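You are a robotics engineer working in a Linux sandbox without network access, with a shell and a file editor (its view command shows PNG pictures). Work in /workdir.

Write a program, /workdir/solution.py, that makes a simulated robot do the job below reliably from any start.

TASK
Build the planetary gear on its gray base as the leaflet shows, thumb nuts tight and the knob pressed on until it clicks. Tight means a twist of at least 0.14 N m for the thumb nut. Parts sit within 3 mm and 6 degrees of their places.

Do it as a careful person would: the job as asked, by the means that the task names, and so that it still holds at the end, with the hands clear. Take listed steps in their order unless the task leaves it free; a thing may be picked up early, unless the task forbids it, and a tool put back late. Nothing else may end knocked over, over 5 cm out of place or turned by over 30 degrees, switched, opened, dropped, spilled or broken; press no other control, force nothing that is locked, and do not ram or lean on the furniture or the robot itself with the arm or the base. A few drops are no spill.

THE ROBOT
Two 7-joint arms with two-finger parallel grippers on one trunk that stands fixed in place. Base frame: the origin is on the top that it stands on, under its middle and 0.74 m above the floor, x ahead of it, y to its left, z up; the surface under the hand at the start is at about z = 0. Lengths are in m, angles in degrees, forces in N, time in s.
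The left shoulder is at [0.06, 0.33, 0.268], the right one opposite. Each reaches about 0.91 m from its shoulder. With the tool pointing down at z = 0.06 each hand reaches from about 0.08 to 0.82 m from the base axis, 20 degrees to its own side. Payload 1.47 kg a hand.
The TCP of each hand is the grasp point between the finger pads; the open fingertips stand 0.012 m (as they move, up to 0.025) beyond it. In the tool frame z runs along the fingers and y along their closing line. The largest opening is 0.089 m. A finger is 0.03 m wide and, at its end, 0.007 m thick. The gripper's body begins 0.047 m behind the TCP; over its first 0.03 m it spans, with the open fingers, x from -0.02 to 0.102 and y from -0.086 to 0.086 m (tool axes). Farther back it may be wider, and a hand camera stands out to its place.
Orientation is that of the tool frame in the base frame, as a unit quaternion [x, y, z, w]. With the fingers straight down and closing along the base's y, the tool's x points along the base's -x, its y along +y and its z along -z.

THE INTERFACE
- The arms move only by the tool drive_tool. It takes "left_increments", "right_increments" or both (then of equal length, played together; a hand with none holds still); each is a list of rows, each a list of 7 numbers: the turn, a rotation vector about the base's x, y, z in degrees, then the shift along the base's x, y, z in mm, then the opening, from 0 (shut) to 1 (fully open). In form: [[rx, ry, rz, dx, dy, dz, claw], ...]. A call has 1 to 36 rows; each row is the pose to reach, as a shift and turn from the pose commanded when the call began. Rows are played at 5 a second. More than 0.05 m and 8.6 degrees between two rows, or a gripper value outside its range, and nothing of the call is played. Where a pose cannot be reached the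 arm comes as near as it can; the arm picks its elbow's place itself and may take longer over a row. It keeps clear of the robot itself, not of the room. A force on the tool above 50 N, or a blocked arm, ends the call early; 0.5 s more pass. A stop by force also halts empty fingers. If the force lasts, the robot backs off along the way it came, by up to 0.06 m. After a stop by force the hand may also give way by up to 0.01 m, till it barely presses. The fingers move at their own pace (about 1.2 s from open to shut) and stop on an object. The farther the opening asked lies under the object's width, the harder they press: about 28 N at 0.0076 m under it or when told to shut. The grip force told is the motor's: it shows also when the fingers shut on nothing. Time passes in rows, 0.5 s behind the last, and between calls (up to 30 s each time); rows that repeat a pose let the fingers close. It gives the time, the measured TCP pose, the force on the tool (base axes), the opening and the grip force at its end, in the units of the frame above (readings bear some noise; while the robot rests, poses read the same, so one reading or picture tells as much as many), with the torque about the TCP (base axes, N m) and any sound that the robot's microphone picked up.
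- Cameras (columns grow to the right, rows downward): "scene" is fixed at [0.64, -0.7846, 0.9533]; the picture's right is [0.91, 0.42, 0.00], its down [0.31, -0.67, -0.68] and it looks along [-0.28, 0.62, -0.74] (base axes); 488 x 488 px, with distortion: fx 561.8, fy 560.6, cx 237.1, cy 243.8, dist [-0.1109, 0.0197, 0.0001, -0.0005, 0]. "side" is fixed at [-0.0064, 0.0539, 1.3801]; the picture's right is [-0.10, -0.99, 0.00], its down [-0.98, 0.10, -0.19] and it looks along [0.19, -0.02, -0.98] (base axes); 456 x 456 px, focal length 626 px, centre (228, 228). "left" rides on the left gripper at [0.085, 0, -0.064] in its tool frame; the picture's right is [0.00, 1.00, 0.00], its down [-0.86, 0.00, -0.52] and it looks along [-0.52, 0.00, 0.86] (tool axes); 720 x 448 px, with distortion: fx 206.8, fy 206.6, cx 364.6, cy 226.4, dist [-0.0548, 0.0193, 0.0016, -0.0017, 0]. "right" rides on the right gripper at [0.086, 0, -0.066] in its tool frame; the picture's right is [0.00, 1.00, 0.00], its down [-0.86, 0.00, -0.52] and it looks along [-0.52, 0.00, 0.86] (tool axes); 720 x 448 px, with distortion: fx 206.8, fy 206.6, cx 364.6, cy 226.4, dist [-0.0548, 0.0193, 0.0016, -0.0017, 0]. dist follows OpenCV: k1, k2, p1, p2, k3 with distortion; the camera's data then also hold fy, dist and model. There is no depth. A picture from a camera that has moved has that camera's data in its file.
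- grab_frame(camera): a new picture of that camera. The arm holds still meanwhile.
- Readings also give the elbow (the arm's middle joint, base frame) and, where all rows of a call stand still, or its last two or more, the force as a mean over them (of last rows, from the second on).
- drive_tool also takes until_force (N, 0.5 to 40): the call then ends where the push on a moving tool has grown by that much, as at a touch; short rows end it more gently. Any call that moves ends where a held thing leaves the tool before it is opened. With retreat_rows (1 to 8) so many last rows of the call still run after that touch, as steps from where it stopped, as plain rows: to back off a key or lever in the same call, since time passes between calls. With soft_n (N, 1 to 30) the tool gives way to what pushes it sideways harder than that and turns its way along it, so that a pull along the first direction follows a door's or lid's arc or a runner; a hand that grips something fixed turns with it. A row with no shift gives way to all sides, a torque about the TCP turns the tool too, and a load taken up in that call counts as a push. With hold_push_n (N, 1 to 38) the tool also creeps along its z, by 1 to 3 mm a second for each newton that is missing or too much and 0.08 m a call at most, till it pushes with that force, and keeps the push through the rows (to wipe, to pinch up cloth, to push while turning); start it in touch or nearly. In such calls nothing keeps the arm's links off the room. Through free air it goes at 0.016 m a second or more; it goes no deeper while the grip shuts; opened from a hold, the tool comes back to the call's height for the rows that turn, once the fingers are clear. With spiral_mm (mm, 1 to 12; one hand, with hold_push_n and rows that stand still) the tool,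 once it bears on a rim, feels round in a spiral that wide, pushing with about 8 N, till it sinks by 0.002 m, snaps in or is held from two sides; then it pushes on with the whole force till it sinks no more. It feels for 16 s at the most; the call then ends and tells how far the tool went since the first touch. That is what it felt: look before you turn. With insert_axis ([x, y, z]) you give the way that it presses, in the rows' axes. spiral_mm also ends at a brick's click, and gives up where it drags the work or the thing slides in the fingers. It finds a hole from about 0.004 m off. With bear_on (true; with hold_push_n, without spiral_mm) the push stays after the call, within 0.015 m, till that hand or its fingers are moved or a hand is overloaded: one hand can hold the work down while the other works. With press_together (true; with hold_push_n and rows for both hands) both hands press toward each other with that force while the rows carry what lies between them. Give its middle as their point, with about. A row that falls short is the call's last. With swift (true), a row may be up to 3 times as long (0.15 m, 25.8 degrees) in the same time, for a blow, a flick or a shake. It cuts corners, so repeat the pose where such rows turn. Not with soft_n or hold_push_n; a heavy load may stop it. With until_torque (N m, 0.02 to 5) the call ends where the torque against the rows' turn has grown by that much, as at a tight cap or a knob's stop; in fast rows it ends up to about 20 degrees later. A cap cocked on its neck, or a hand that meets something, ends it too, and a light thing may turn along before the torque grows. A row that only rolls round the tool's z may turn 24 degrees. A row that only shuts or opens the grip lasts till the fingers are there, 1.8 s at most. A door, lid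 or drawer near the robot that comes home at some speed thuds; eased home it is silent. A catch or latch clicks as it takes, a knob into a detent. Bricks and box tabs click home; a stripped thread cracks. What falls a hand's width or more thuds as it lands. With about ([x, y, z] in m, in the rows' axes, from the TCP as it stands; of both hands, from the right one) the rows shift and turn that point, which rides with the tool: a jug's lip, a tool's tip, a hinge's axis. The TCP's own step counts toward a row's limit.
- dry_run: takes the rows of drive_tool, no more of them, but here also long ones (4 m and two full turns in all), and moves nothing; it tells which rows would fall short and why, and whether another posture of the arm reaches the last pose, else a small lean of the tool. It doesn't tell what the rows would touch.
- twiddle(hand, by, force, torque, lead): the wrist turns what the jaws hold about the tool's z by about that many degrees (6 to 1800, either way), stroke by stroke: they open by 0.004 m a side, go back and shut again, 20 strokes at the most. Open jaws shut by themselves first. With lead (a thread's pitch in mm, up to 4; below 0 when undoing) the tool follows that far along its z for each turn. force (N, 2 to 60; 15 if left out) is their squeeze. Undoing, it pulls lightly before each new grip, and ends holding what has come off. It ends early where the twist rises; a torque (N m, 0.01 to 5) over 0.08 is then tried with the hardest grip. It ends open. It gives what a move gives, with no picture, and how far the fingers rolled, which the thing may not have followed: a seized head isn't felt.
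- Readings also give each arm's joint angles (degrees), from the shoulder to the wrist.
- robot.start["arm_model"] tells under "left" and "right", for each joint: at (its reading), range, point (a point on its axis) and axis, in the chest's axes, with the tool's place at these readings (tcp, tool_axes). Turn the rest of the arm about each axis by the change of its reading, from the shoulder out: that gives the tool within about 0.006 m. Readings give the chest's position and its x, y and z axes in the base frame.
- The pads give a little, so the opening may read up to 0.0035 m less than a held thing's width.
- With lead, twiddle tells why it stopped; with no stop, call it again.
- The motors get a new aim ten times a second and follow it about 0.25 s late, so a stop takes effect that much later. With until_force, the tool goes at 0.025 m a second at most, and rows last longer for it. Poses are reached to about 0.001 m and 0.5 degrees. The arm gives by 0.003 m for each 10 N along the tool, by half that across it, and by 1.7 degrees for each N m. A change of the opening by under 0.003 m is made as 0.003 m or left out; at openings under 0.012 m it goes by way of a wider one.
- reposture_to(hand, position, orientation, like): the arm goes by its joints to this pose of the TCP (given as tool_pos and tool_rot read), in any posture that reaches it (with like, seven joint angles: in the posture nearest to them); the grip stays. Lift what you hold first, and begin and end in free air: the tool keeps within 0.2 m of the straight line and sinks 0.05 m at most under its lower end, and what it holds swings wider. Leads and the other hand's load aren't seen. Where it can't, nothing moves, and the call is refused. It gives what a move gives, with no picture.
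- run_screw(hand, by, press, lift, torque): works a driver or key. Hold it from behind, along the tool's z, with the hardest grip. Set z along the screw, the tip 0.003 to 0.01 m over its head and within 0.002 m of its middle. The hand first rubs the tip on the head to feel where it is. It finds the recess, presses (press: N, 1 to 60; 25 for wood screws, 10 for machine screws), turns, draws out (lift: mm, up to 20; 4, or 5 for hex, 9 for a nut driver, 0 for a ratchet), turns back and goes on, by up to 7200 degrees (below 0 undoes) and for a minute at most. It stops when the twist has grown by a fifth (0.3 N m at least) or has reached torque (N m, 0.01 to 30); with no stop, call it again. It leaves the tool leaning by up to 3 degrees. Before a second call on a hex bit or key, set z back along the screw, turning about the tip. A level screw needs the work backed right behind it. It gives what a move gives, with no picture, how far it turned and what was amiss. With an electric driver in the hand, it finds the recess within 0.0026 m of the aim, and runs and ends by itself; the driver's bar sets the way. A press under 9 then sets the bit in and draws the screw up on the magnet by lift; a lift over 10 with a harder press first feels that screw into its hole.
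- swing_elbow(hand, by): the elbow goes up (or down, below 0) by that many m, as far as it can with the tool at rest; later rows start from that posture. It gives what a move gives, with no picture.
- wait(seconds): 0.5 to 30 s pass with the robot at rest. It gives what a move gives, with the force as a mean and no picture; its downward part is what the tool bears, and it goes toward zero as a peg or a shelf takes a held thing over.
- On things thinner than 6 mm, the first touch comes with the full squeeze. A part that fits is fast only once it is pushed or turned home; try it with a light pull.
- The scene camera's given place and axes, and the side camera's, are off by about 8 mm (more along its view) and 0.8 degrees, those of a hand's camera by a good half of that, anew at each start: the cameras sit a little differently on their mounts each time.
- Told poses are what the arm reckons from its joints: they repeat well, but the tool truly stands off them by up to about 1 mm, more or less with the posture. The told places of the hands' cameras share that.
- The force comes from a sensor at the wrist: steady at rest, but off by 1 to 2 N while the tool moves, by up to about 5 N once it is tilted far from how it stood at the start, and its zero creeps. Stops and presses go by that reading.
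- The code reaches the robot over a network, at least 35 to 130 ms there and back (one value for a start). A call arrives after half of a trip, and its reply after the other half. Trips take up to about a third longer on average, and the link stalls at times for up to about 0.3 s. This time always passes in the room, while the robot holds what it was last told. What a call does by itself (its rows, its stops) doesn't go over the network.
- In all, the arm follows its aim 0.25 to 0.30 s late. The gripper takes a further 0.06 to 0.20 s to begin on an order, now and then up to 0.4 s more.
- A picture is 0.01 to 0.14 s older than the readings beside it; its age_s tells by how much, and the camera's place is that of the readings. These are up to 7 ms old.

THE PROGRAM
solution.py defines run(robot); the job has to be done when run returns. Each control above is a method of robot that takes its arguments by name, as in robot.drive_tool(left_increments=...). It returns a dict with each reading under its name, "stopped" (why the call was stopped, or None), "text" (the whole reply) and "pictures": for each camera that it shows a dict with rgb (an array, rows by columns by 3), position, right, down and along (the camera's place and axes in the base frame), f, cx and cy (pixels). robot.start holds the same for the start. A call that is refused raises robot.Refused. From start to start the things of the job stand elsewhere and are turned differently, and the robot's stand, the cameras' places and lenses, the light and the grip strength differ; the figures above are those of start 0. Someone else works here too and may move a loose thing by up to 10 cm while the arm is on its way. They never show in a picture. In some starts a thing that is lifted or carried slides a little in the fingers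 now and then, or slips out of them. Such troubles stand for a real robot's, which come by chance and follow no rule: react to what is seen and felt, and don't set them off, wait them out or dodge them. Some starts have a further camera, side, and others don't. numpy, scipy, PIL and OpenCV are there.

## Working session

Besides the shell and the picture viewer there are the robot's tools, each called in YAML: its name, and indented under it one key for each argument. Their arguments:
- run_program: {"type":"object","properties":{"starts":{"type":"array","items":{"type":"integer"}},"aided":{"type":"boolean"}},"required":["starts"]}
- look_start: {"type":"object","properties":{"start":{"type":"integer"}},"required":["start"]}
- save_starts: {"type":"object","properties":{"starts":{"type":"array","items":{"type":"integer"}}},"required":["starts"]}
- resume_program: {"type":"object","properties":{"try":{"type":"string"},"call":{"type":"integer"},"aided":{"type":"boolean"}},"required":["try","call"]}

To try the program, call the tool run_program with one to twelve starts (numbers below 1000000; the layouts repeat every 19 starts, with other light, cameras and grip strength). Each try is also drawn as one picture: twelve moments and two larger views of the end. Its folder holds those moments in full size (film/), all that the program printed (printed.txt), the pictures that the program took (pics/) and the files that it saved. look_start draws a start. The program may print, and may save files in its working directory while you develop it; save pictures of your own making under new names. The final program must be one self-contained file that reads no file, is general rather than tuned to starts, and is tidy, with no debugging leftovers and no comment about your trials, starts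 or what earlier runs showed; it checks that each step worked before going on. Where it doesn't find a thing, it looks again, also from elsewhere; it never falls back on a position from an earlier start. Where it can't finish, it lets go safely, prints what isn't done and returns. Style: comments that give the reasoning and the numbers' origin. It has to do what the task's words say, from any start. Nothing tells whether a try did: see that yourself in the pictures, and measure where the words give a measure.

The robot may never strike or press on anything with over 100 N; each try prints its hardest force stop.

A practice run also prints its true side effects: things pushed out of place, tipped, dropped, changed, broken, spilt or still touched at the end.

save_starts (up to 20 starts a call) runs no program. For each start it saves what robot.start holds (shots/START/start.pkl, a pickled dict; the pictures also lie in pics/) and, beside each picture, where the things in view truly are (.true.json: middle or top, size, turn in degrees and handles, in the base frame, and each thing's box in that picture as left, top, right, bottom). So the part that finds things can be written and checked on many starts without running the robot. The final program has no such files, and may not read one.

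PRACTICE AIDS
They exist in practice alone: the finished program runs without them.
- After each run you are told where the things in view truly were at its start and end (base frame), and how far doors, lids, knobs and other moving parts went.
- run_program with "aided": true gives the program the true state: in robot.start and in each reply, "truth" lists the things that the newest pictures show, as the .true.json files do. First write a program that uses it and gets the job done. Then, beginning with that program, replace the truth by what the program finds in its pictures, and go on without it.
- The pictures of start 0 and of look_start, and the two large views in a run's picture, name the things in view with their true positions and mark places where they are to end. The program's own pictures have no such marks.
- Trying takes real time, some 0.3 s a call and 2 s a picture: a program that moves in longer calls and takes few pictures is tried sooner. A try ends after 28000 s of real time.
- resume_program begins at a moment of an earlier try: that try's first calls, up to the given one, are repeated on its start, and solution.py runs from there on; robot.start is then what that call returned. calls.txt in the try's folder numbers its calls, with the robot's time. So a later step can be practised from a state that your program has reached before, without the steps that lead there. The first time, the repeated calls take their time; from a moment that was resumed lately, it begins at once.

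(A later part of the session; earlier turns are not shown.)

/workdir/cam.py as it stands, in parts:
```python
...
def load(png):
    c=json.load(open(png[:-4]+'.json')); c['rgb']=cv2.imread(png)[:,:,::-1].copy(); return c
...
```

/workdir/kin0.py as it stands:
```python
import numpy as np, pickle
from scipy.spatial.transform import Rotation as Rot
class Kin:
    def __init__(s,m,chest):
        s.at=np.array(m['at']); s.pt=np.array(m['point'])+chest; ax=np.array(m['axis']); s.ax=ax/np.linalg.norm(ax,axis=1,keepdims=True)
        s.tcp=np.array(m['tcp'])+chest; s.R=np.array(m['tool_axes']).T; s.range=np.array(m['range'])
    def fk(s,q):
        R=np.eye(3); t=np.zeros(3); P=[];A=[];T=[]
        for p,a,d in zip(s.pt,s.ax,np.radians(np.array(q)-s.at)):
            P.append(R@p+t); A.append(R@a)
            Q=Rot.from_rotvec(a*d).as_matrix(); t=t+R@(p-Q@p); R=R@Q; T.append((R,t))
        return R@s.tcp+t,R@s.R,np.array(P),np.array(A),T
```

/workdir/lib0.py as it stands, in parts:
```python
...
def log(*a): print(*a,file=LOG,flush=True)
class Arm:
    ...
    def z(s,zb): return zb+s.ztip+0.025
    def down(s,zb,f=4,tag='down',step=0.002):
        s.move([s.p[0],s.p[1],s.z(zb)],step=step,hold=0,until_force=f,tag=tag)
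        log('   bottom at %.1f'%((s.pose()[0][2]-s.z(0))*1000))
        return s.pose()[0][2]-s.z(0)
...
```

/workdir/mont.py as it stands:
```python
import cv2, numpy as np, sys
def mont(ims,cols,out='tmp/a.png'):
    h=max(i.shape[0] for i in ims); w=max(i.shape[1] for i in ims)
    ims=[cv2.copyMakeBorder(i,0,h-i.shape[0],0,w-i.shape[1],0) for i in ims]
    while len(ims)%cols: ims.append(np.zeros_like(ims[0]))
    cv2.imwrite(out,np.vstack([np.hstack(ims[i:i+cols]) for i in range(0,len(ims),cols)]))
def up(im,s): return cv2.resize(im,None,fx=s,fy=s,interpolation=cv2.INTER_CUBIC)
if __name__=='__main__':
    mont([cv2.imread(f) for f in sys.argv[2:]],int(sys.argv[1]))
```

View /workdir/tmp/a.png

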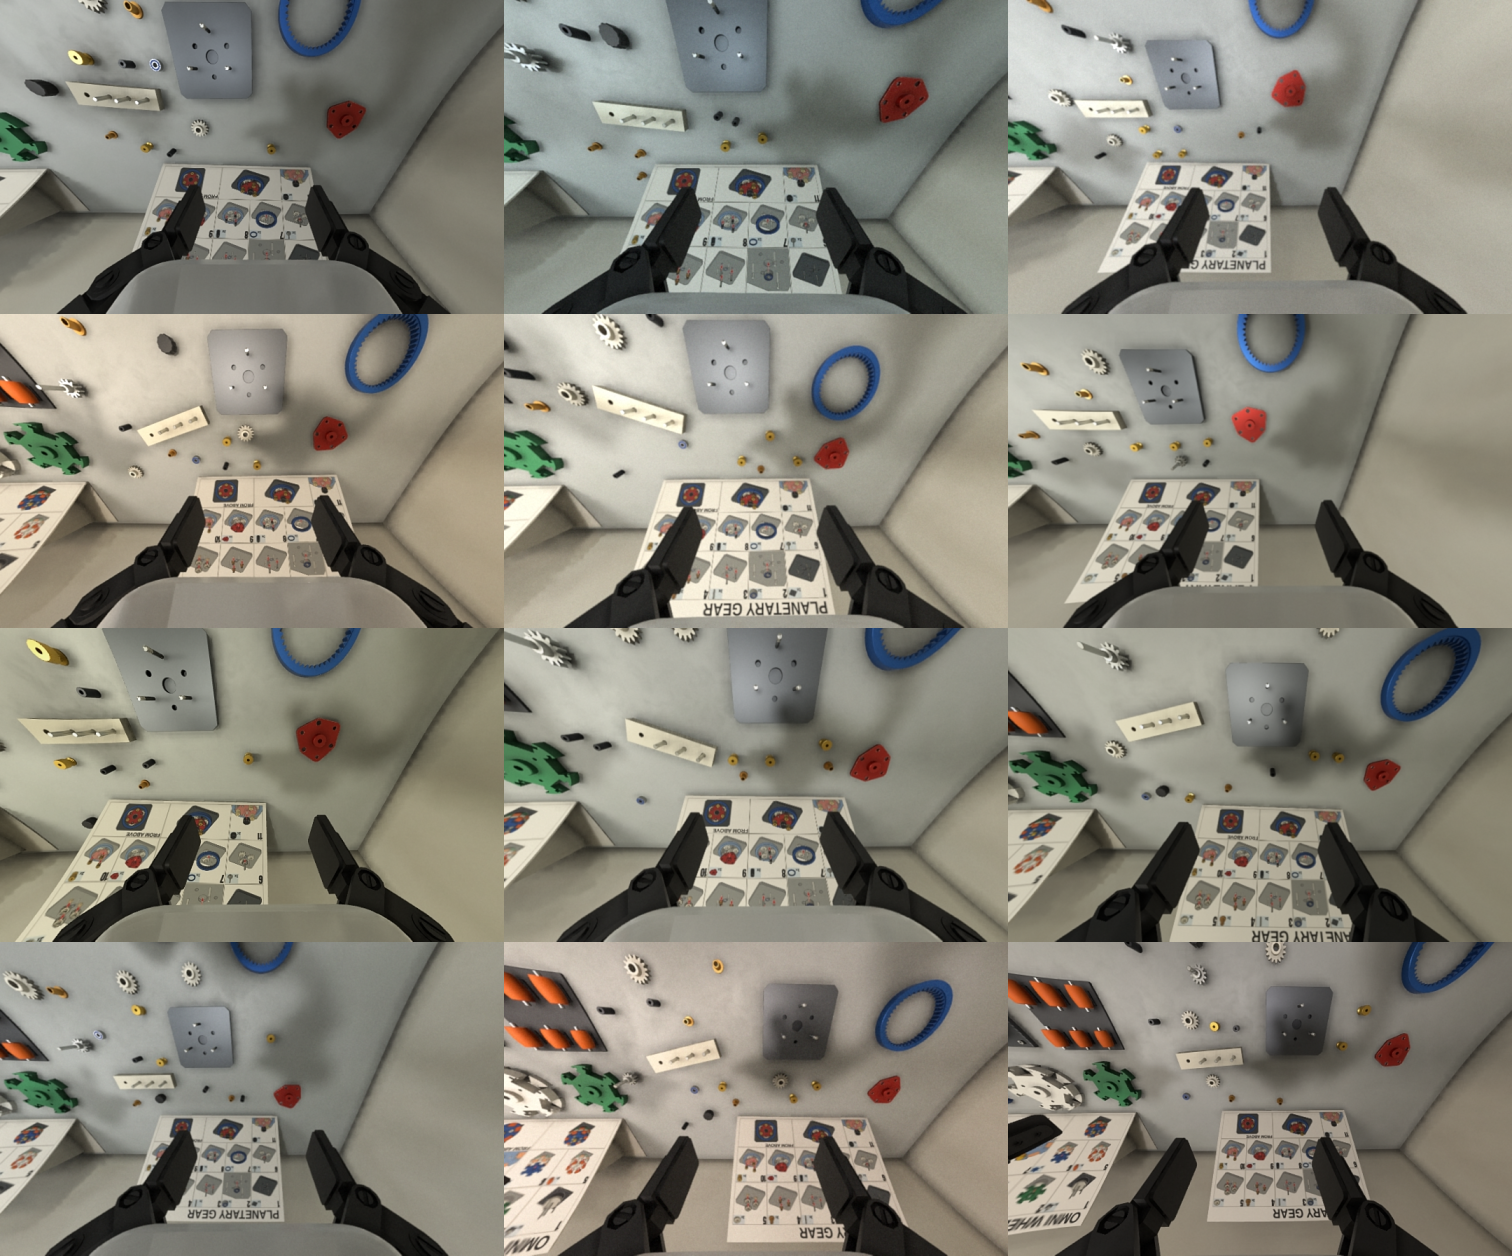

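```bash
mkdir -p /workdir/src; cd /workdir; cat > src/a_head.py <<'E'
"""Builds the planetary gear of the leaflet on its gray base.

Only the two hand cameras are used. Each is first calibrated on the base, whose outline and holes
are known. Every part is then looked at from straight above, taken from the top, looked at again
in the fingers, set in by feel and checked in a picture before the next one is fetched.

Lengths are in m and angles in degrees unless a name or a comment says otherwise.
"""
import math

import cv2
import numpy as np
from scipy.ndimage import gaussian_filter1d
from scipy.optimize import least_squares
from scipy.spatial.transform import Rotation

MM = 0.001


class Stuck(Exception):
    """The job can't be carried on; the text says why."""


def polar(radius, angle):
    a = np.radians(angle)
    return np.stack([radius * np.cos(a), radius * np.sin(a)], -1)


def bearing_of(v):
    return math.degrees(math.atan2(v[1], v[0]))


def wrap(angle, period=360.0):
    return (angle + period / 2) % period - period / 2


def at(xy, z):
    xy = np.asarray(xy, float)[..., :2]
    return np.concatenate([xy, np.broadcast_to(z, xy.shape[:-1])[..., None]], -1)


def unit(v):
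    return v / np.maximum(np.linalg.norm(v, axis=-1, keepdims=True), 1e-12)


def spin(angle):
    return Rotation.from_euler("z", angle, degrees=True)

E
cat > src/c_view.py <<'E'

# ---------------------------------------------------------------------------------------------
# Pictures
# ---------------------------------------------------------------------------------------------

FINGER_ROW = 250    # the fingers and the gripper's body fill the middle of a picture below this row


def sample(image, uv):
    """The image's values at the pixels uv (any shape); zero outside."""
    flat = np.asarray(uv, np.float32).reshape(-1, 2)
    # cv2.remap takes maps of under 32768 a side, so the list is folded into rows.
    grid = np.resize(flat, (len(flat) // 1024 + 1, 1024, 2))
    out = cv2.remap(image, grid, None, cv2.INTER_LINEAR, borderValue=0)
    return out.reshape((-1,) + image.shape[2:])[:len(flat)].reshape(uv.shape[:-1] + image.shape[2:])


class View:
    """One picture of a hand camera, with the camera's place."""

    def __init__(self, picture, mount):
        self.focal = np.array([picture["f"], picture.get("fy", picture["f"])])
        self.middle = np.array([picture["cx"], picture["cy"]])
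        self.dist = np.array(picture.get("dist", [0.0] * 5), float)
        axes = Rotation.from_matrix([picture["right"], picture["down"], picture["along"]]).as_matrix()
        self.told = np.array(picture["position"], float), axes
        self.remount(mount)
        self.rgb = np.asarray(picture["rgb"], np.float32)
        # Logarithms make contrasts independent of the light; the 12 keeps the grain of black down.
        r, g, b = cv2.split(np.log(cv2.GaussianBlur(self.rgb, (0, 0), 0.6) + 12))
        self.tone = cv2.merge([(r + g + b) / 3, r - g, b - (r + g) / 2])    # light, red, blue
        gx, gy = (cv2.Sobel(self.tone, -1, *d) / 8 for d in ((1, 0), (0, 1)))
        xx, yy, xy = (gx * gx).sum(2), (gy * gy).sum(2), (gx * gy).sum(2)
        # Edge direction as the doubled angle, so that an edge counts whichever side is lighter.
        # Its length levels off at 1 from a slope of about 3 % a pixel, well above the grain.
        self.lines = cv2.merge([xx - yy, 2 * xy]) / (xx + yy + 0.03 ** 2)[..., None]

    def remount(self, mount):
        """Applies a correction of the told place: shift and turn (rad) in the camera's axes."""
        place, axes = self.told
        self.place = place + mount[:3] @ axes
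        self.axes = Rotation.from_rotvec(mount[3:6]).as_matrix() @ axes

    def project(self, points):
        q = (points - self.place) @ self.axes.T
        depth = np.maximum(q[..., 2], 1e-3)
        x, y = np.clip(q[..., 0] / depth, -3, 3), np.clip(q[..., 1] / depth, -3, 3)
        k1, k2, p1, p2, k3 = self.dist
        r2 = x * x + y * y
        s = 1 + r2 * (k1 + r2 * (k2 + r2 * k3))
        bent = [x * s + 2 * p1 * x * y + p2 * (r2 + 2 * x * x), y * s + 2 * p2 * x * y + p1 * (r2 + 2 * y * y)]
        return np.stack(bent, -1) * self.focal + self.middle

    def cast(self, uv, z):
        """Where the rays through the pixels uv meet the level plane at height z."""
        plain = (np.asarray(uv, float).reshape(-1, 1, 2) - self.middle) / self.focal
        xy = cv2.undistortPoints(plain, np.eye(3), self.dist).reshape(-1, 2)
        rays = at(xy, 1.0) @ self.axes
        return self.place + rays * ((z - self.place[2]) / np.minimum(rays[:, 2], -1e-3))[:, None]

    def shows(self, uv):
        """Which pixels lie in the picture and are never hidden by the hand."""
        u, v = uv[..., 0], uv[..., 1]
        return (u > 3) & (u < self.rgb.shape[1] - 4) & (v > 3) & (v < FINGER_ROW)

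    def normals(self, points, tangents):
        """The pixels of edge points and the unit normals of their edges in the picture."""
        uv = self.project(points)
        along = unit(self.project(points + tangents * 0.1 * MM) - uv)
        return uv, np.stack([along[..., 1], -along[..., 0]], -1)

    def agreement(self, uv, normals):
        """Per point: 1 on an edge that runs as expected, 0 on plain ground, -1 on one across."""
        nx, ny = normals[..., 0], normals[..., 1]
        lines = sample(self.lines, uv)
        return lines[..., 0] * (nx * nx - ny * ny) + lines[..., 1] * 2 * nx * ny

    def snap(self, uv, normals, reach):
        """Moves each pixel along its normal, by reach pixels at most, onto the sharpest edge."""
        steps = np.arange(-reach - 2, reach + 2.01, 0.25)
        across = np.stack([normals[:, 1], -normals[:, 0]], -1)
        # Three neighbouring profiles are averaged against the grain.
        profile = sum(sample(self.rgb, (uv + k * across)[:, None] + normals[:, None] * steps[:, None])
                      for k in (-0.7, 0, 0.7)) / 3
        slope = np.linalg.norm(gaussian_filter1d(profile, 2.5, axis=1, order=1), axis=2)[:, 7:-7]
        slope *= 4 / (profile.mean((1, 2)) + 12)[:, None]
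        peak = (slope[:, 1:-1] >= slope[:, :-2]) & (slope[:, 1:-1] > slope[:, 2:])
        merit = slope[:, 1:-1] * peak * np.exp(-0.5 * (steps[8:-8] / reach) ** 2)
        rows, i = np.arange(len(uv)), merit.argmax(1) + 1
        a, b, c = slope[rows, i - 1], slope[rows, i], slope[rows, i + 1]
        shift = steps[i + 7] + 0.125 * (c - a) / np.maximum(2 * b - a - c, 1e-9)
        return uv + normals * shift[:, None], (merit.max(1) > 0) & (b > 0.03)

E
cat > src/d_base.py <<'E'

# ---------------------------------------------------------------------------------------------
# The base
# ---------------------------------------------------------------------------------------------

BASE_HALF, BASE_TOP = 75 * MM, 18 * MM
PIN_CIRCLE, STUD_CIRCLE = 33.75 * MM, 38 * MM


def find_square(view):
    """Searches a picture for the base's outline. Gives (merit, x, y, yaw)."""
    step = 2 * MM
    half = round(BASE_HALF / step)
    grid = np.mgrid[-230:231, -230:231].transpose(1, 2, 0) * step
    best = (0.0, 0.0, 0.0, 0.0)
    for yaw in range(-45, 45, 3):
        xy = view.place[:2] + grid @ spin(yaw).as_matrix()[:2, :2].T
        uv = view.project(at(xy, BASE_TOP))
        seen = cv2.erode(view.shows(uv).astype(np.float32), np.ones((3, 3)))
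        top = sample(view.tone, uv)
        sides, busy = [], 0
        for axis in (0, 1):
            slope = np.clip(np.gradient(top, axis=axis), -0.05, 0.05) * seen[..., None] / 0.05
            # A side is straight for 110 mm at least; it is averaged in two halves, as the
            # sheen can make one end lighter than the table and the other darker.
            run = np.linalg.norm(cv2.blur(slope, (27, 1) if axis == 0 else (1, 27)), axis=2)
            run = np.minimum(np.roll(run, 14, 1 - axis), np.roll(run, -14, 1 - axis))
            # The told height of the camera may be 6 % off, which is 2 cells at each side.
            run = cv2.dilate(np.minimum(run, 0.7), np.ones((5, 1) if axis == 0 else (1, 5)))
            sides += [np.roll(run, half, axis), np.roll(run, -half, axis)]
            busy = busy + cv2.blur(np.abs(slope[..., 0]), (60, 60))
        # One side may be out of the picture. The base is plain, unlike the leaflet's drawings.
        sides = np.sort(sides, axis=0)
        merit = (0.5 * sides[0] + sides[1] + sides[2]) - busy
        i = np.unravel_index(cv2.GaussianBlur(merit, (0, 0), 1.5).argmax(), merit.shape)
        best = max(best, (float(merit[i]), *xy[i], yaw))
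    return best

E
cat > dev.py <<'E'
"""offline helpers: load the program's modules and saved pictures"""
import glob, json, re, sys, time, pickle, os
import numpy as np, cv2
from mont import mont, up
def build(extra=''):
    return ''.join(open(f).read() for f in sorted(glob.glob('/workdir/src/*.py')))+extra
exec(compile(build(),'built','exec'),globals())
def pic(png):
    c=json.load(open(png[:-4]+'.json')); c['rgb']=cv2.imread(png)[:,:,::-1].copy(); return c
def bgr(v): return np.ascontiguousarray(v.rgb[:,:,::-1]).astype(np.uint8)
def dots(im,uv,s=1,col=(0,255,0),o=(0,0),r=1):
    for p in np.asarray(uv).reshape(-1,2):
        if np.isfinite(p).all() and abs(p).max()<1e4: cv2.circle(im,(int(round(((p[0]-o[0]+.5)*s-.5)*8)),int(round(((p[1]-o[1]+.5)*s-.5)*8))),int(r*8),col,-1,cv2.LINE_AA,3)
    return im
def crop(v,uv0,half,s):
    o=np.round(uv0).astype(int)-half
    im=cv2.copyMakeBorder(bgr(v),300,300,300,300,0)[o[1]+300:o[1]+300+2*half,o[0]+300:o[0]+300+2*half]
    return up(im,s),o
def label(im,t,y=12,col=(0,255,255)): cv2.putText(im,t,(2,y),0,0.42,col,1,cv2.LINE_AA); return im
E
cat > tmp/t1.py <<'E'
import sys; sys.path.insert(0,'.')
from dev import *
for s in range(19):
    o=[]
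    for side in ('left','right'):
        t=time.time(); v=View(pic(f'shots/{s}/pics/000_{side}.png'),np.zeros(6)); o.append(np.round(find_square(v),3))
    print(s,*o,round(time.time()-t,1))
E
python3 tmp/t1.py
```

```text
0 [1.064 0.33  0.089 0.   ] [ 1.351  0.322  0.073 -6.   ] 1.1
1 [0.954 0.308 0.081 3.   ] [1.149 0.323 0.074 0.   ] 1.1
2 [1.283 0.311 0.28  3.   ] [1.029 0.473 0.288 6.   ] 1.1
3 [1.249 0.311 0.185 0.   ] [ 0.797  0.318  0.176 -3.   ] 1.2
4 [1.335 0.315 0.126 0.   ] [1.249 0.321 0.129 0.   ] 1.1
5 [1.281 0.319 0.281 0.   ] [  1.3     0.501   0.427 -12.   ] 1.1
6 [  0.836   0.364   0.199 -21.   ] [ 1.357  0.321  0.019 -3.   ] 1.1
7 [0.885 0.471 0.231 6.   ] [0.888 0.319 0.188 0.   ] 1.1
8 [0.831 0.311 0.079 0.   ] [ 0.836  0.349 -0.458  0.   ] 1.1
9 [1.314 0.314 0.377 0.   ] [ 0.762  0.42  -0.209 27.   ] 1.1
10 [1.052 0.31  0.178 0.   ] [ 0.997  0.315  0.169 -3.   ] 1.1
11 [1.123 0.313 0.173 0.   ] [ 0.852  0.348 -0.359  0.   ] 1.1
12 [1.106 0.318 0.185 0.   ] [ 0.97   0.417 -0.42  27.   ] 1.1
13 [0.996 0.319 0.135 3.   ] [1.301 0.314 0.133 0.   ] 1.1
14 [1.347 0.313 0.187 3.   ] [ 1.276  0.303  0.19  -3.   ] 1.1
15 [1.31  0.314 0.176 0.   ] [ 1.203  0.319  0.182 -3.   ] 1.1
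16 [ 1.281  0.315  0.126 -3.   ] [ 0.939  0.322 -0.416  0.   ] 1.1
17 [ 1.041  0.308  0.079 -3.   ] [0.882 0.461 0.034 3.   ] 1.1
18 [0.677 0.476 0.165 0.   ] [0.873 0.319 0.172 0.   ] 1.1
```

```bash
cd /workdir; python3 - <<'E'
s=open('src/d_base.py').read()
i=s.index('def find_square')
s=s[:i]+'''def find_square(view):
    """Searches a picture for the base's outline. Gives (merit, x, y, yaw); the base scores over 0.5."""
    step = 2 * MM
    half = round(BASE_HALF / step)
    grid = np.mgrid[-230:231, -230:231].transpose(1, 2, 0) * step
    best = (0.0, 0.0, 0.0, 0.0)
    for yaw in range(-45, 45, 3):
        xy = view.place[:2] + grid @ spin(yaw).as_matrix()[:2, :2].T
        uv = view.project(at(xy, BASE_TOP))
        seen = cv2.erode(view.shows(uv).astype(np.float32), np.ones((3, 3)))
        top = sample(view.tone, uv)
        # The base is darker than the table or, where it has a sheen, at least bluer.
        slate = top @ np.float32([-1, -1, 2])
        sides = []
        for axis in (0, 1):
            slope = np.clip(np.gradient(slate, axis=axis) / 0.04, -1, 1) * seen
            for sign in (1, -1):
                # A side is straight for 110 mm (55 cells). The told height of the camera may be
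                # 6 % off, which moves each side by 2 cells.
                run = cv2.blur(sign * slope + 0.6 * (1 - seen), (55, 1) if axis == 0 else (1, 55))
                run = cv2.dilate(run, np.ones((5, 1) if axis == 0 else (1, 5)))
                sides.append(np.roll(run, sign * half, axis))
        # It is of one colour, unlike the leaflets and the other kit's tray, and mostly in view.
        colour = cv2.blur(top[..., 1:], (64, 64))
        spread = np.sqrt(np.abs(cv2.blur(top[..., 1:] ** 2, (64, 64)) - colour ** 2).sum(2))
        merit = (np.min(sides, 0) + np.mean(sides, 0)) / 2 * cv2.blur(seen, (75, 75)) - 2 * spread
        i = np.unravel_index(cv2.GaussianBlur(merit, (0, 0), 1.5).argmax(), merit.shape)
        best = max(best, (float(merit[i]), *xy[i], yaw))
    return best

'''
open('src/d_base.py','w').write(s)
E
python3 tmp/t1.py
```

```text
0 [0.712 0.328 0.089 0.   ] [0.969 0.322 0.072 0.   ] 0.7
1 [0.576 0.318 0.083 0.   ] [0.934 0.323 0.072 0.   ] 0.7
2 [0.956 0.311 0.284 3.   ] [0.657 0.322 0.282 0.   ] 0.7
3 [0.958 0.312 0.184 3.   ] [ 0.755  0.32   0.172 -3.   ] 0.8
4 [0.985 0.313 0.128 0.   ] [0.969 0.321 0.127 3.   ] 0.8
5 [0.978 0.319 0.283 0.   ] [ 0.649  0.328  0.279 -3.   ] 0.7
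6 [0.661 0.318 0.032 0.   ] [ 0.976  0.321  0.017 -3.   ] 0.7
7 [0.625 0.321 0.184 0.   ] [0.63  0.311 0.186 0.   ] 0.8
8 [0.886 0.313 0.077 0.   ] [0.574 0.315 0.068 3.   ] 0.7
9 [0.964 0.312 0.381 0.   ] [0.503 0.327 0.374 0.   ] 0.8
10 [0.95  0.312 0.178 0.   ] [ 0.856  0.317  0.167 -3.   ] 0.7
11 [0.936 0.313 0.172 3.   ] [0.532 0.314 0.168 9.   ] 0.7
12 [0.805 0.318 0.185 0.   ] [0.667 0.326 0.174 0.   ] 0.7
13 [0.953 0.32  0.133 0.   ] [0.948 0.314 0.131 0.   ] 0.7
14 [0.974 0.311 0.189 0.   ] [0.909 0.302 0.188 0.   ] 0.7
15 [0.963 0.314 0.178 0.   ] [0.965 0.319 0.181 0.   ] 0.7
16 [0.971 0.315 0.124 3.   ] [  0.574   0.239  -0.098 -12.   ] 0.7
17 [0.912 0.309 0.078 0.   ] [0.608 0.312 0.059 3.   ] 0.7
18 [ 0.402  0.672  0.384 42.   ] [  0.602   0.494  -0.557 -15.   ] 0.7
```

```bash
cd /workdir; python3 - <<'E'
import pickle,numpy as np
st=pickle.load(open('shots/0/start.pkl','rb'))
print(st['arm_model']['left']['range']); print([k for k in st if k not in('pictures','text','arm_model')]); print({k:v for k,v in st['pictures']['left'].items() if k!='rgb'})
import math
def planar(r,z):
    r-=0.076; h=z+0.247-0.268
    a,c=math.hypot(0.293,0.0525),math.hypot(0.3425,0.0775); d=math.hypot(r,h)
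    up=math.atan2(r,h)-math.acos((a*a+d*d-c*c)/(2*a*d)); fo=math.atan2(r,h)+math.acos((c*c+d*d-a*a)/(2*c*d))
    return np.array([up,fo])
def fk(q):
    a,c=math.hypot(0.293,0.0525),math.hypot(0.3425,0.0775)
    return a*np.sin(q[0])+c*np.sin(q[1])+0.076,a*np.cos(q[0])+c*np.cos(q[1])+0.021
for r0,r1 in((0.22,0.68),(0.26,0.6),(0.4,0.68),(0.22,0.4)):
    print(r0,r1,[np.round(fk(planar(r0,.16)*(1-t)+planar(r1,.16)*t),3).tolist() for t in(.25,.5,.75)])
for r in (0.17,0.19,0.21,0.25):
  for z in (0.03,0.1,0.17,0.3):
    up,fo=planar(r,z); j2=math.degrees(up-math.atan2(0.0525,0.293)); j4=math.degrees(fo+math.atan2(0.0775,0.3425))-j2
    print(r,z,round(j2),round(j4),round(180-j2-j4),end=' | ')
  print()
E
python3 -c "
from mont import *
mont([up(cv2.imread(f'shots/{s}/pics/000_scene.png'),1.0) for s in (2,5,9,16,18,6)],3)"
```

```text
[[-175.0, 175.0], [-116.0, 118.0], [-175.0, 175.0], [-3.0, 181.0], [-175.0, 175.0], [-95.0, 178.0], [-175.0, 175.0]]
['stopped', 't', 'left_tool_pos', 'left_tool_rot', 'left_ft_force', 'left_ft_torque', 'left_finger_gap', 'left_finger_force', 'left_joint angles', 'left_elbow', 'right_tool_pos', 'right_tool_rot', 'right_ft_force', 'right_ft_torque', 'right_finger_gap', 'right_finger_force', 'right_joint angles', 'right_elbow', 'chest position', 'chest axes']
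{'position': array([0.35  , 0.1626, 0.331 ]), 'right': array([0.001 , 1.    , 0.0022]), 'down': array([ 0.8546, -0.002 ,  0.5192]), 'along': array([ 0.5192,  0.0013, -0.8546]), 'f': 206.8, 'cx': 364.6, 'cy': 226.4, 'fy': 206.6, 'dist': array([-0.0548,  0.0193,  0.0016, -0.0017,  0.    ]), 'model': 'radial', 'age_s': 0.097}
0.22 0.68 [[0.336, 0.239], [0.467, 0.264], [0.589, 0.235]]
0.26 0.6 [[0.344, 0.198], [0.434, 0.211], [0.522, 0.197]]
0.4 0.68 [[0.487, 0.182], [0.565, 0.188], [0.631, 0.18]]
0.22 0.4 [[0.26, 0.174], [0.305, 0.179], [0.352, 0.175]]
0.17 0.03 -43 189 34 | 0.17 0.1 -66 183 63 | 0.17 0.17 -70 173 77 | 0.17 0.3 -64 150 95 | 
0.19 0.03 -33 185 28 | 0.19 0.1 -56 180 56 | 0.19 0.17 -62 171 72 | 0.19 0.3 -60 148 91 | 
0.21 0.03 -26 181 25 | 0.21 0.1 -47 177 50 | 0.21 0.17 -56 168 67 | 0.21 0.3 -55 147 88 | 
0.25 0.03 -16 173 22 | 0.25 0.1 -34 170 44 | 0.25 0.17 -43 163 61 | 0.25 0.3 -46 143 84 | 
```

View /workdir/tmp/a.png

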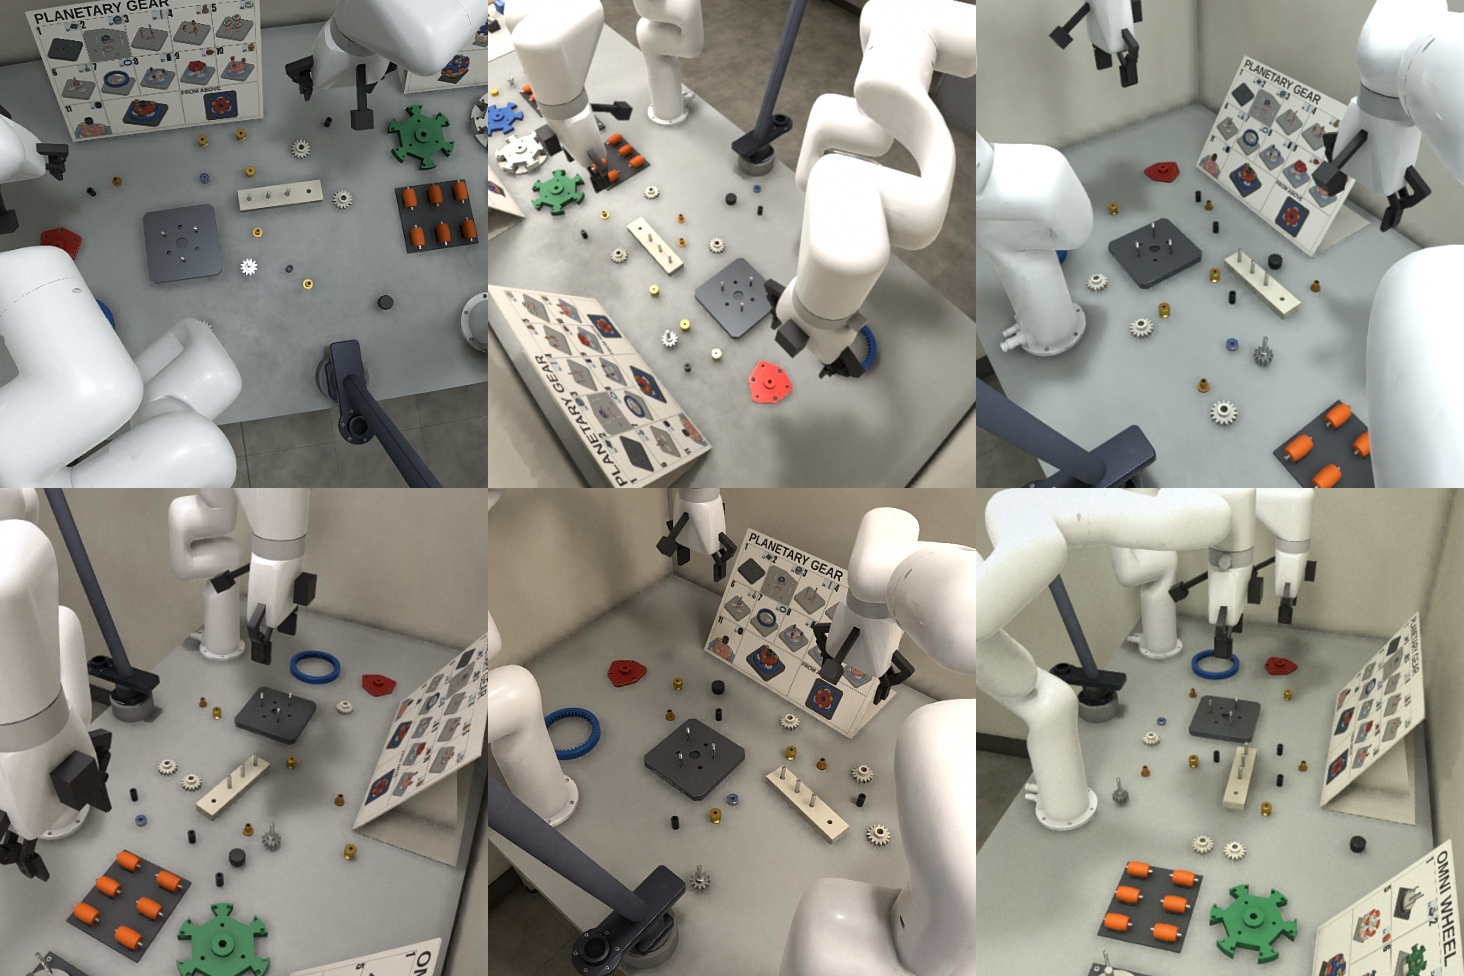

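```bash
cd /workdir; cat > tmp/lay2.py <<'E'
import sys; sys.path.insert(0,'.')
import glob,json,numpy as np
BY=[.08,.08,.28,.18,.13,.28,.03,.18,.08,.38,.18,.18,.18,.13,.18,.18,.13,.08,.18]
allp=[]
for s in range(19):
    T={}
    for f in glob.glob(f'shots/{s}/pics/*.true.json'):
        for t in json.load(open(f))['things']: T[(t['name'],tuple(t['centre']))]=t
    o=[]
    for n,c in T:
        rl=np.hypot(c[0]-.06,c[1]-.33); rr=np.hypot(c[0]-.06,c[1]+.33)
        allp.append((c[0],c[1]-BY[s],n))
        if rl<0.25 or rl>0.66: o.append('%s(%.2f,%.2f) L%.2f R%.2f'%(n.split()[-1][:4] if 'gear' not in n else n[:4],c[0],c[1],rl,rr))
    P=np.array([c[:2] for n,c in T if n not in('planet pin',)]); D=np.linalg.norm(P[:,None]-P[None],axis=2)+np.eye(len(P))
    print(s,BY[s],'mind %.3f'%D.min(),'; '.join(o))
import cv2
im=np.full((900,700,3),255,np.uint8)
for x,y,n in allp:
    cv2.circle(im,(int(x*1000),int(400-y*1000)),4,{'ring gear':(255,0,0),'carrier plate':(0,0,255),'planet pin':(0,160,0),'sun gear':(255,0,255)}.get(n,(0,0,0)),-1)
cv2.rectangle(im,(240,325),(390,475),(100,100,100),2)
for k in range(10): cv2.line(im,(k*100,0),(k*100,900),(220,220,220)); cv2.line(im,(0,k*100),(700,k*100),(220,220,220))
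cv2.imwrite('tmp/a.png',im)
E
python3 tmp/lay2.py
```

```text
0 0.08 mind 0.053 bush(0.48,-0.21) L0.68 R0.44; ring(0.25,0.27) L0.20 R0.63
1 0.08 mind 0.037 bush(0.60,-0.18) L0.74 R0.56; bush(0.51,-0.26) L0.74 R0.46; bush(0.53,-0.15) L0.68 R0.50; ring(0.23,0.35) L0.17 R0.70
2 0.28 mind 0.050 plan(0.13,0.26) L0.10 R0.60; ring(0.17,0.51) L0.21 R0.84
3 0.18 mind 0.064 plan(0.55,-0.17) L0.70 R0.51; bush(0.14,0.12) L0.23 R0.46; ring(0.28,0.45) L0.25 R0.81
4 0.13 mind 0.056 plan(0.15,0.17) L0.18 R0.51; bush(0.37,-0.29) L0.69 R0.32; spac(0.54,-0.20) L0.72 R0.50; sun (0.11,0.10) L0.24 R0.43
5 0.28 mind 0.072 spac(0.11,0.14) L0.20 R0.47; ring(0.21,0.52) L0.24 R0.86
6 0.03 mind 0.063 plan(0.35,-0.37) L0.76 R0.30; plan(0.42,-0.37) L0.78 R0.36; ring(0.24,0.27) L0.19 R0.62
7 0.18 mind 0.053 bear(0.58,-0.17) L0.72 R0.54; bush(0.14,0.18) L0.17 R0.52; spac(0.41,-0.23) L0.66 R0.37; ring(0.24,0.38) L0.19 R0.74
8 0.08 mind 0.075 bear(0.54,-0.26) L0.76 R0.48; plan(0.18,0.18) L0.19 R0.53; plan(0.40,-0.28) L0.70 R0.34; ring(0.27,0.38) L0.21 R0.74
9 0.38 mind 0.037 plan(0.18,0.38) L0.13 R0.72; plan(0.19,0.23) L0.17 R0.57; ring(0.11,0.53) L0.21 R0.86
10 0.18 mind 0.055 spac(0.61,-0.14) L0.72 R0.58; sun (0.44,-0.25) L0.69 R0.39
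11 0.18 mind 0.080 bear(0.52,-0.15) L0.67 R0.49; plan(0.18,0.12) L0.24 R0.47; ring(0.18,0.46) L0.18 R0.80
12 0.18 mind 0.047 plan(0.15,0.19) L0.17 R0.53
13 0.13 mind 0.046 bear(0.48,-0.21) L0.69 R0.44; bush(0.56,-0.15) L0.69 R0.53; plan(0.15,0.22) L0.14 R0.56; ring(0.27,0.38) L0.22 R0.74
14 0.18 mind 0.055 plan(0.14,0.19) L0.16 R0.53
15 0.18 mind 0.060 bear(0.59,-0.08) L0.67 R0.59; plan(0.17,0.21) L0.16 R0.55; ring(0.27,0.45) L0.24 R0.81
16 0.13 mind 0.050 spac(0.41,-0.31) L0.73 R0.36; sun (0.46,-0.20) L0.66 R0.42
17 0.08 mind 0.064 bush(0.21,0.22) L0.19 R0.57; plan(0.52,-0.30) L0.78 R0.46; bush(0.62,-0.16) L0.75 R0.58; plan(0.41,-0.33) L0.75 R0.35; ring(0.23,0.33) L0.17 R0.68
18 0.18 mind 0.068 ring(0.20,0.43) L0.17 R0.77
```

View /workdir/tmp/a.png

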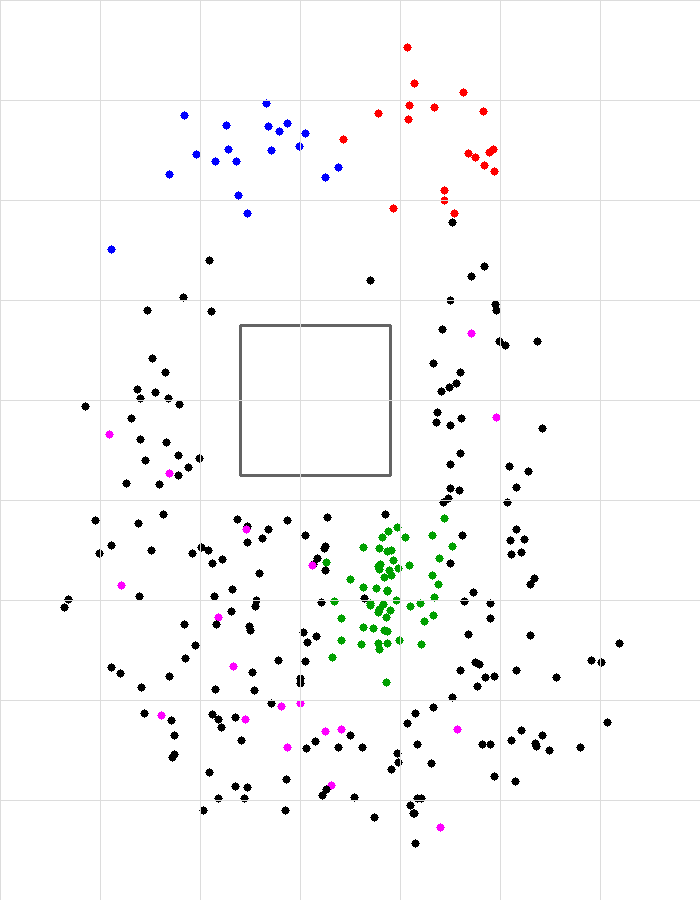

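```bash
cd /workdir; cat > src/b_arm.py <<'E'

# ---------------------------------------------------------------------------------------------
# The arms
# ---------------------------------------------------------------------------------------------

FULL_GAP = 89 * MM
TIP = 25 * MM           # the fingertips stand this far beyond the TCP at openings under 40 mm
CAMERA_OUT, CAMERA_UP = 85 * MM, 65 * MM
TRAVEL_Z = 0.14         # TCP height of an empty hand: its tips clear the finished gear by 29 mm


class Dropped(Exception):
    """The held part has left the fingers."""


def tool(yaw, lean=0.0):
    """Fingers down. At yaw 0 the camera is on the -x side; a lean above 0 raises the camera."""
    return Rotation.from_euler("ZY", [yaw, 180 + lean], degrees=True)


def hand_balls(gap):
    """The hand as balls (x, y, z, radius) in the tool frame, sized from the robot's description."""
    balls = [(85, 0, -66, 22), (50, 0, -85, 20), (0, 0, -87, 40), (-50, 0, -135, 35),
             (0, 0, -165, 50), (0, 0, -235, 55)]
    for s in (-1, 1):
        y = gap / MM / 2
        balls += [(x, s * (y + 3.5), 21.5, 3.5) for x in (-11.5, 0, 11.5)]      # pad
        balls += [(x, s * (y + 10.5), 13.5, 3.5) for x in (-5, 5)]              # its backing
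        balls += [(0, s * (y + 16), -18, 12), (0, s * 52, -45, 15), (0, s * 45, -87, 40)]
    return np.array(balls) * MM


class Arm:
    """One arm with its hand and camera."""

    def __init__(self, robot, side):
        self.robot, self.side, self.reply = robot, side, robot.start
        self.sign = 1 if side == "left" else -1
        model = robot.start["arm_model"][side]
        self.shoulder = np.array(robot.start["chest position"]) + model["point"][1]
        self.shoulder[:2] = (np.array(robot.start["chest position"]) + model["point"][0])[:2]
        self.limits = np.array(model["range"])
        self.aim, self.aim_rot, self.aim_gap = self.pos, self.rot, FULL_GAP
        self.mount = np.zeros(6)
        self.base = None        # (x, y, yaw) of the base as this arm reckons it
        self.parked = False

    def read(self, name):
        return np.array(self.reply[f"{self.side}_{name}"], float)

    @property
    def pos(self):
        return self.read("tool_pos")

    @property
    def rot(self):
        return Rotation.from_quat(self.read("tool_rot"))

    @property
    def gap(self):
        return float(self.read("finger_gap"))

    @property
    def yaw(self):
        return bearing_of(self.aim_rot.apply([0, 1, 0])) - 90

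    def bearing(self, xy):
        return bearing_of(np.asarray(xy)[:2] - self.shoulder[:2])

    def distance(self, xy):
        return float(np.linalg.norm(np.asarray(xy)[:2] - self.shoulder[:2]))

    def within_reach(self, xy):
        """The nearest place at which the hand can point straight down."""
        return self.shoulder[:2] + polar(np.clip(self.distance(xy), 0.215, 0.68), self.bearing(xy))

    def posture(self, pos, rot):
        """Joint angles with the elbow straight above the arm's line, or None if there are none.

        Left to itself the arm lets its elbow drift outward, toward the wall; in this posture it
        takes the least room. The link sizes are those of the arm's model.
        """
        upper, upper_bend = math.hypot(0.293, 0.0525), math.atan2(0.0525, 0.293)
        fore, fore_bend = math.hypot(0.3425, 0.0775), math.atan2(0.0775, 0.3425)
        flange = pos - rot.apply([0, 0, 0.247]) - self.shoulder
        wrist = flange - at(polar(0.076, bearing_of(flange)), 0.0)
        for _ in range(30):     # the wrist's 76 mm offset turns with the forearm, hence the loop
            span = np.linalg.norm(wrist)
            if not 0.1 < span < upper + fore - 0.008:
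                return None
            slant = math.acos(wrist[2] / span)
            j2 = slant - math.acos((upper ** 2 + span ** 2 - fore ** 2) / (2 * upper * span)) - upper_bend
            pitch = slant + math.acos((fore ** 2 + span ** 2 - upper ** 2) / (2 * fore * span)) + fore_bend
            j1 = math.atan2(wrist[1], wrist[0])
            j5, j6, j7 = (Rotation.from_euler("ZY", [j1, pitch]).inv() * rot).as_euler("ZYZ")
            miss = flange + rot.apply(at(polar(0.076, -math.degrees(j7)), 0.0)) - wrist
            if np.linalg.norm(miss) < MM:
                joints = np.degrees([j1, j2, 0, pitch - j2, j5, j6, j7])
                joints[::2] *= -self.sign
                joints[6] = wrap(joints[6] - 180)
                free = (joints > self.limits[:, 0] + 2) & (joints < self.limits[:, 1] - 2)
                return joints if free.all() else None
            wrist = wrist + 0.6 * miss
        return None

    def finish(self, reply):
        """Takes a reply. After a stop the next rows count from where the hand stands."""
        self.reply, self.parked = reply, False
        if reply["stopped"]:
            self.aim, self.aim_rot = self.pos, self.rot
            if "left the tool" in reply["stopped"]:
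                raise Dropped
        return reply["stopped"]

    def drive(self, pos=None, rot=None, gap=None, step=0.03, rest=1, **options):
        """A straight move in rows of the given step. Gives the reason of a stop, or None."""
        pos = self.aim if pos is None else np.asarray(pos, float)
        rot = self.aim_rot if rot is None else rot
        self.aim_gap = self.aim_gap if gap is None else min(gap, FULL_GAP)
        shift, turn = pos - self.aim, (rot * self.aim_rot.inv()).as_rotvec(degrees=True)
        n = min(36 - rest, math.ceil(max(np.linalg.norm(shift) / step, np.linalg.norm(turn) / 8, 1)))
        rows = [[*map(float, turn * k / n), *map(float, shift * k / n / MM), self.aim_gap / FULL_GAP]
                for k in [*range(1, n + 1)] + [n] * rest]
        reply = self.robot.drive_tool(**{f"{self.side}_increments": rows}, **options)
        self.aim, self.aim_rot = pos, rot
        return self.finish(reply)

    def rise(self, z, step=0.03):
        if self.aim[2] < z:
            self.drive(at(self.aim, z), step=step, rest=0)

    def travel(self, pos, rot):
        """A move by the joints through free air. Gives whether the hand got there."""
        joints = self.posture(pos, rot)
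        if joints is None:
            return False
        try:
            reply = self.robot.reposture_to(hand=self.side, position=[*map(float, pos)],
                                            orientation=[*map(float, rot.as_quat())], like=[*map(float, joints)])
        except self.robot.Refused:
            return False
        self.aim, self.aim_rot = np.asarray(pos, float), rot
        return not self.finish(reply) and np.linalg.norm(self.pos - pos) < 5 * MM

    def view(self):
        return View(self.robot.grab_frame(camera=self.side)["pictures"][self.side], self.mount)

E
cat > tmp/t2.py <<'E'
import sys; sys.path.insert(0,'.')
from dev import *
from kin0 import Kin
class Rb: pass
for s in (0,9):
  rb=Rb(); rb.start=pickle.load(open(f'shots/{s}/start.pkl','rb'))
  for side in('left','right'):
    A=Arm(rb,side); K=Kin(rb.start['arm_model'][side],np.array(rb.start['chest position'])); print(A.shoulder)
    for p,yaw,lean in (((.35,.1,.1),20,0),((.35,.1,.1),100,45),((.35,.1,.1),100,-45),((.18,.38*A.sign,.04),203*A.sign,-25),((.35,.1,.1),250,30)):
        t=time.time(); q=A.posture(np.array(p),tool(yaw,lean)); t=time.time()-t
        if q is None: print(None); continue
        P,R,*_=K.fk(q); print(np.round(q),np.round((P-p)*1000,1),round(np.degrees((Rotation.from_matrix(R).inv()*tool(yaw,lean)).magnitude()),2),round(t*1000,1))
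E
python3 tmp/t2.py
```

```text
[0.0602 0.3301 0.2681]
[  38.   -7.   -0.  148.   -0.   39. -122.] [0.  0.  0.2] 0.01 0.6
[  26.  -11.   -0.  161.   89.   35. -133.] [0.2 0.6 0.1] 0.01 0.4
[ 51.  23.  -0. 113. -20.  86. -20.] [ 0.1  0.1 -0.3] 0.01 0.3
[-23. -23.  -0. 175.   0.  54.   0.] [-0.1 -0.  -0.6] 0.01 0.2
[ 52.   5.  -0. 135. -29.  60. 141.] [ 0.1  0.  -0.4] 0.02 0.3
[ 0.0602 -0.3299  0.2681]
[  56.   18.    0.  116.   -0.   46. -144.] [0.  0.1 0.2] 0.01 0.1
[ 67.  50.   0.  69. -23. 101. 151.] [ 0.  -0.  -0.3] 0.01 0.3
[ 48.  13.   0. 132.  85.  34.  54.] [ 0.3 -0.3  0.2] 0.01 0.3
[-23. -23.   0. 175.   0.  54.   0.] [-0.2  0.1 -0.6] 0.01 0.3
[ 61.  11.   0. 136.  58.   5. -65.] [0.1 0.2 0.8] 0.01 0.3
[0.0598 0.33   0.268 ]
[  38.   -6.   -0.  148.   -0.   39. -122.] [-0.  -0.   0.2] 0.01 0.2
[  26.  -11.   -0.  160.   89.   35. -133.] [0.4 0.4 0.2] 0.01 0.3
[ 51.  23.  -0. 113. -20.  86. -20.] [ 0.1  0.1 -0.3] 0.0 0.3
[-23. -23.  -0. 174.   0.  54.   0.] [-0.1 -0.1 -0.6] 0.01 0.2
[ 52.   5.  -0. 135. -29.  60. 141.] [ 0.1 -0.  -0.4] 0.01 0.3
[ 0.0598 -0.33    0.268 ]
[  56.   18.    0.  116.   -0.   46. -144.] [0.  0.1 0.3] 0.01 0.1
[ 67.  50.   0.  69. -23. 101. 151.] [ 0.1  0.  -0.2] 0.01 0.3
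[ 47.  13.   0. 132.  84.  34.  54.] [ 0.4 -0.4  0.3] 0.01 0.3
[-23. -23.   0. 174.   0.  54.   0.] [-0.1  0.  -0.6] 0.01 0.2
[ 61.  11.   0. 136.  58.   5. -65.] [0.2 0.2 0.9] 0.01 0.3
```

```bash
cd /workdir; cat >> src/d_base.py <<'E'

def circle(radius, z, count, middle=(0.0, 0.0)):
    """Points of a level circle and their tangents."""
    angles = (np.arange(count) + 0.5) * 360 / count
    return at(middle + polar(radius, angles), z), at(polar(1, angles + 90), 0.0)


def base_edges(half, pocket, hole):
    """Edge points of the base's top in its own frame: 80 of the sides, then the pocket and the holes."""
    run = np.linspace(-60 * MM, 60 * MM, 20)[:, None]
    edges = [(at(polar(half, a) + run * polar(1, a + 90), BASE_TOP), at(0 * run + polar(1, a + 90), 0.0))
             for a in (0, 90, 180, 270)]
    edges += [circle(pocket, BASE_TOP, 24)]
    edges += [circle(hole, BASE_TOP, 12, polar(PIN_CIRCLE, a)) for a in (0, 120, 240)]
    return [np.concatenate(e) for e in zip(*edges)]


def calibrate(views, base, depth):
    """Fits the camera's mount and the base's place to pictures taken all round the base.

    depth is a first guess of the mount's error along the view, where it is largest. Gives the
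    mount, the base as (x, y, yaw) and the share of the outline that the fit meets.
    """
    def placed(p):
        points, tangents = base_edges(*p[9:])
        turn = spin(math.degrees(p[8]))
        return turn.apply(points) + at(p[6:8], 0.0), turn.apply(tangents)

    def misses(p, found):
        points, out = placed(p)[0], []
        for view, (use, uv, normals) in zip(views, found):
            view.remount(p[:6])
            out.append(((view.project(points[use]) - uv) * normals).sum(1))
        return np.concatenate(out)

    p = np.array([0, 0, depth, 0, 0, 0, base[0], base[1], math.radians(base[2]), BASE_HALF, 11.6 * MM, 4.4 * MM])
    prior = p.copy()
    spread = np.array([5, 5, 15, 10, 10, 10, 1e3, 1e3, 1e5, 0.1, 0.5, 0.5]) * MM
    for reach in (22, 14, 8, 4, 2, 1.5):
        for view in views:
            view.remount(p[:6])
        if reach == 2:      # the outline has four turns; the pins' holes tell which one it is
            turns = [p + np.eye(12)[8] * k * math.pi / 2 for k in (0, 1, 2, -1)]
            p = max(turns, key=lambda q: sum(v.agreement(*v.normals(*placed(q)))[104:].sum() for v in views))
        points, tangents = placed(p)
        found = []
        for view in views:
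            uv, normals = view.normals(points, tangents)
            edge, use = view.snap(uv, normals, reach)
            use &= view.shows(uv) & ((np.arange(len(uv)) < 80) | (reach <= 2))
            found.append((use, edge[use], normals[use]))
        p = least_squares(lambda q: np.r_[misses(q, found), 0.3 * (q - prior) / spread], p, x_scale=MM,
                          loss="cauchy", f_scale=max(0.3, reach / 6), max_nfev=25).x
    met = (np.abs(misses(p, found)) < 0.7).sum() / sum(v.shows(v.project(points)).sum() for v in views)
    return p[:6], np.array([p[6], p[7], wrap(math.degrees(p[8]))]), met

E
cat > tmp/t3.py <<'E'
import sys; sys.path.insert(0,'.')
from dev import *
D=sys.argv[1]
for side in('left','right'):
    vs=[View(pic(f),np.zeros(6)) for f in sorted(glob.glob(D+f'/pics/*{side}.png'))[1:]]
    for d in (0,):
        t=time.time(); m,b,met=calibrate(vs,(0.328,0.089,3),d); print(len(vs),np.round(m*1000,2),np.round(b,4),round(met,2),round(time.time()-t,1))
    print(np.round(np.load(f'tmp/cal_{side}.npy')*1000,2))
E
for d in runs/00[3-6]*; do echo $d $(ls $d/pics/*.png | wc -l); done; python3 tmp/t3.py runs/005_start0
```

```text
runs/003_start0 32
runs/004_start0 18
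runs/005_start0 13
runs/006_start0 22Traceback (most recent call last):
  File "/workdir/tmp/t3.py", line 7, in <module>
    t=time.time(); m,b,met=calibrate(vs,(0.328,0.089,3),d); print(len(vs),np.round(m*1000,2),np.round(b,4),round(met,2),round(time.time()-t,1))
                           ~~~~~~~~~^^^^^^^^^^^^^^^^^^^^^^
  File "built", line 379, in calibrate
    return func(*args, **kwargs)
    vector_fun = VectorFunction(
        fun_wrapped,
    ...<6 lines>...
        workers=workers
    )
    self._update_fun()
    ~~~~~~~~~~~~~~~~^^
    self.f = self.fun_wrapped(xp_copy(self.x))
             ~~~~~~~~~~~~~~~~^^^^^^^^^^^^^^^^^
    return np.atleast_1d(self.fun(x))
                         ~~~~~~~~^^^
    return self.f(x, *self.args, **self.kwargs)
           ~~~~~~^^^^^^^^^^^^^^^^^^^^^^^^^^^^^^
  File "built", line 379, in <lambda>
  File "built", line 361, in misses
ValueError: need at least one array to concatenate
```

```bash
cd /workdir; for d in runs/00[3-7]*; do echo $d $(ls $d/pics/*left.png | wc -l) $(ls $d/pics/*right.png | wc -l); done; python3 tmp/t3.py runs/006_start0
```

```text
runs/003_start0 17 13
runs/004_start0 9 7
runs/005_start0 1 10
runs/006_start0 1 19
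runs/007_start0 9 9Traceback (most recent call last):
  File "/workdir/tmp/t3.py", line 7, in <module>
    t=time.time(); m,b,met=calibrate(vs,(0.328,0.089,3),d); print(len(vs),np.round(m*1000,2),np.round(b,4),round(met,2),round(time.time()-t,1))
                           ~~~~~~~~~^^^^^^^^^^^^^^^^^^^^^^
  File "built", line 379, in calibrate
    return func(*args, **kwargs)
    vector_fun = VectorFunction(
        fun_wrapped,
    ...<6 lines>...
        workers=workers
    )
    self._update_fun()
    ~~~~~~~~~~~~~~~~^^
    self.f = self.fun_wrapped(xp_copy(self.x))
             ~~~~~~~~~~~~~~~~^^^^^^^^^^^^^^^^^
    return np.atleast_1d(self.fun(x))
                         ~~~~~~~~^^^
    return self.f(x, *self.args, **self.kwargs)
           ~~~~~~^^^^^^^^^^^^^^^^^^^^^^^^^^^^^^
  File "built", line 379, in <lambda>
  File "built", line 361, in misses
ValueError: need at least one array to concatenate
```

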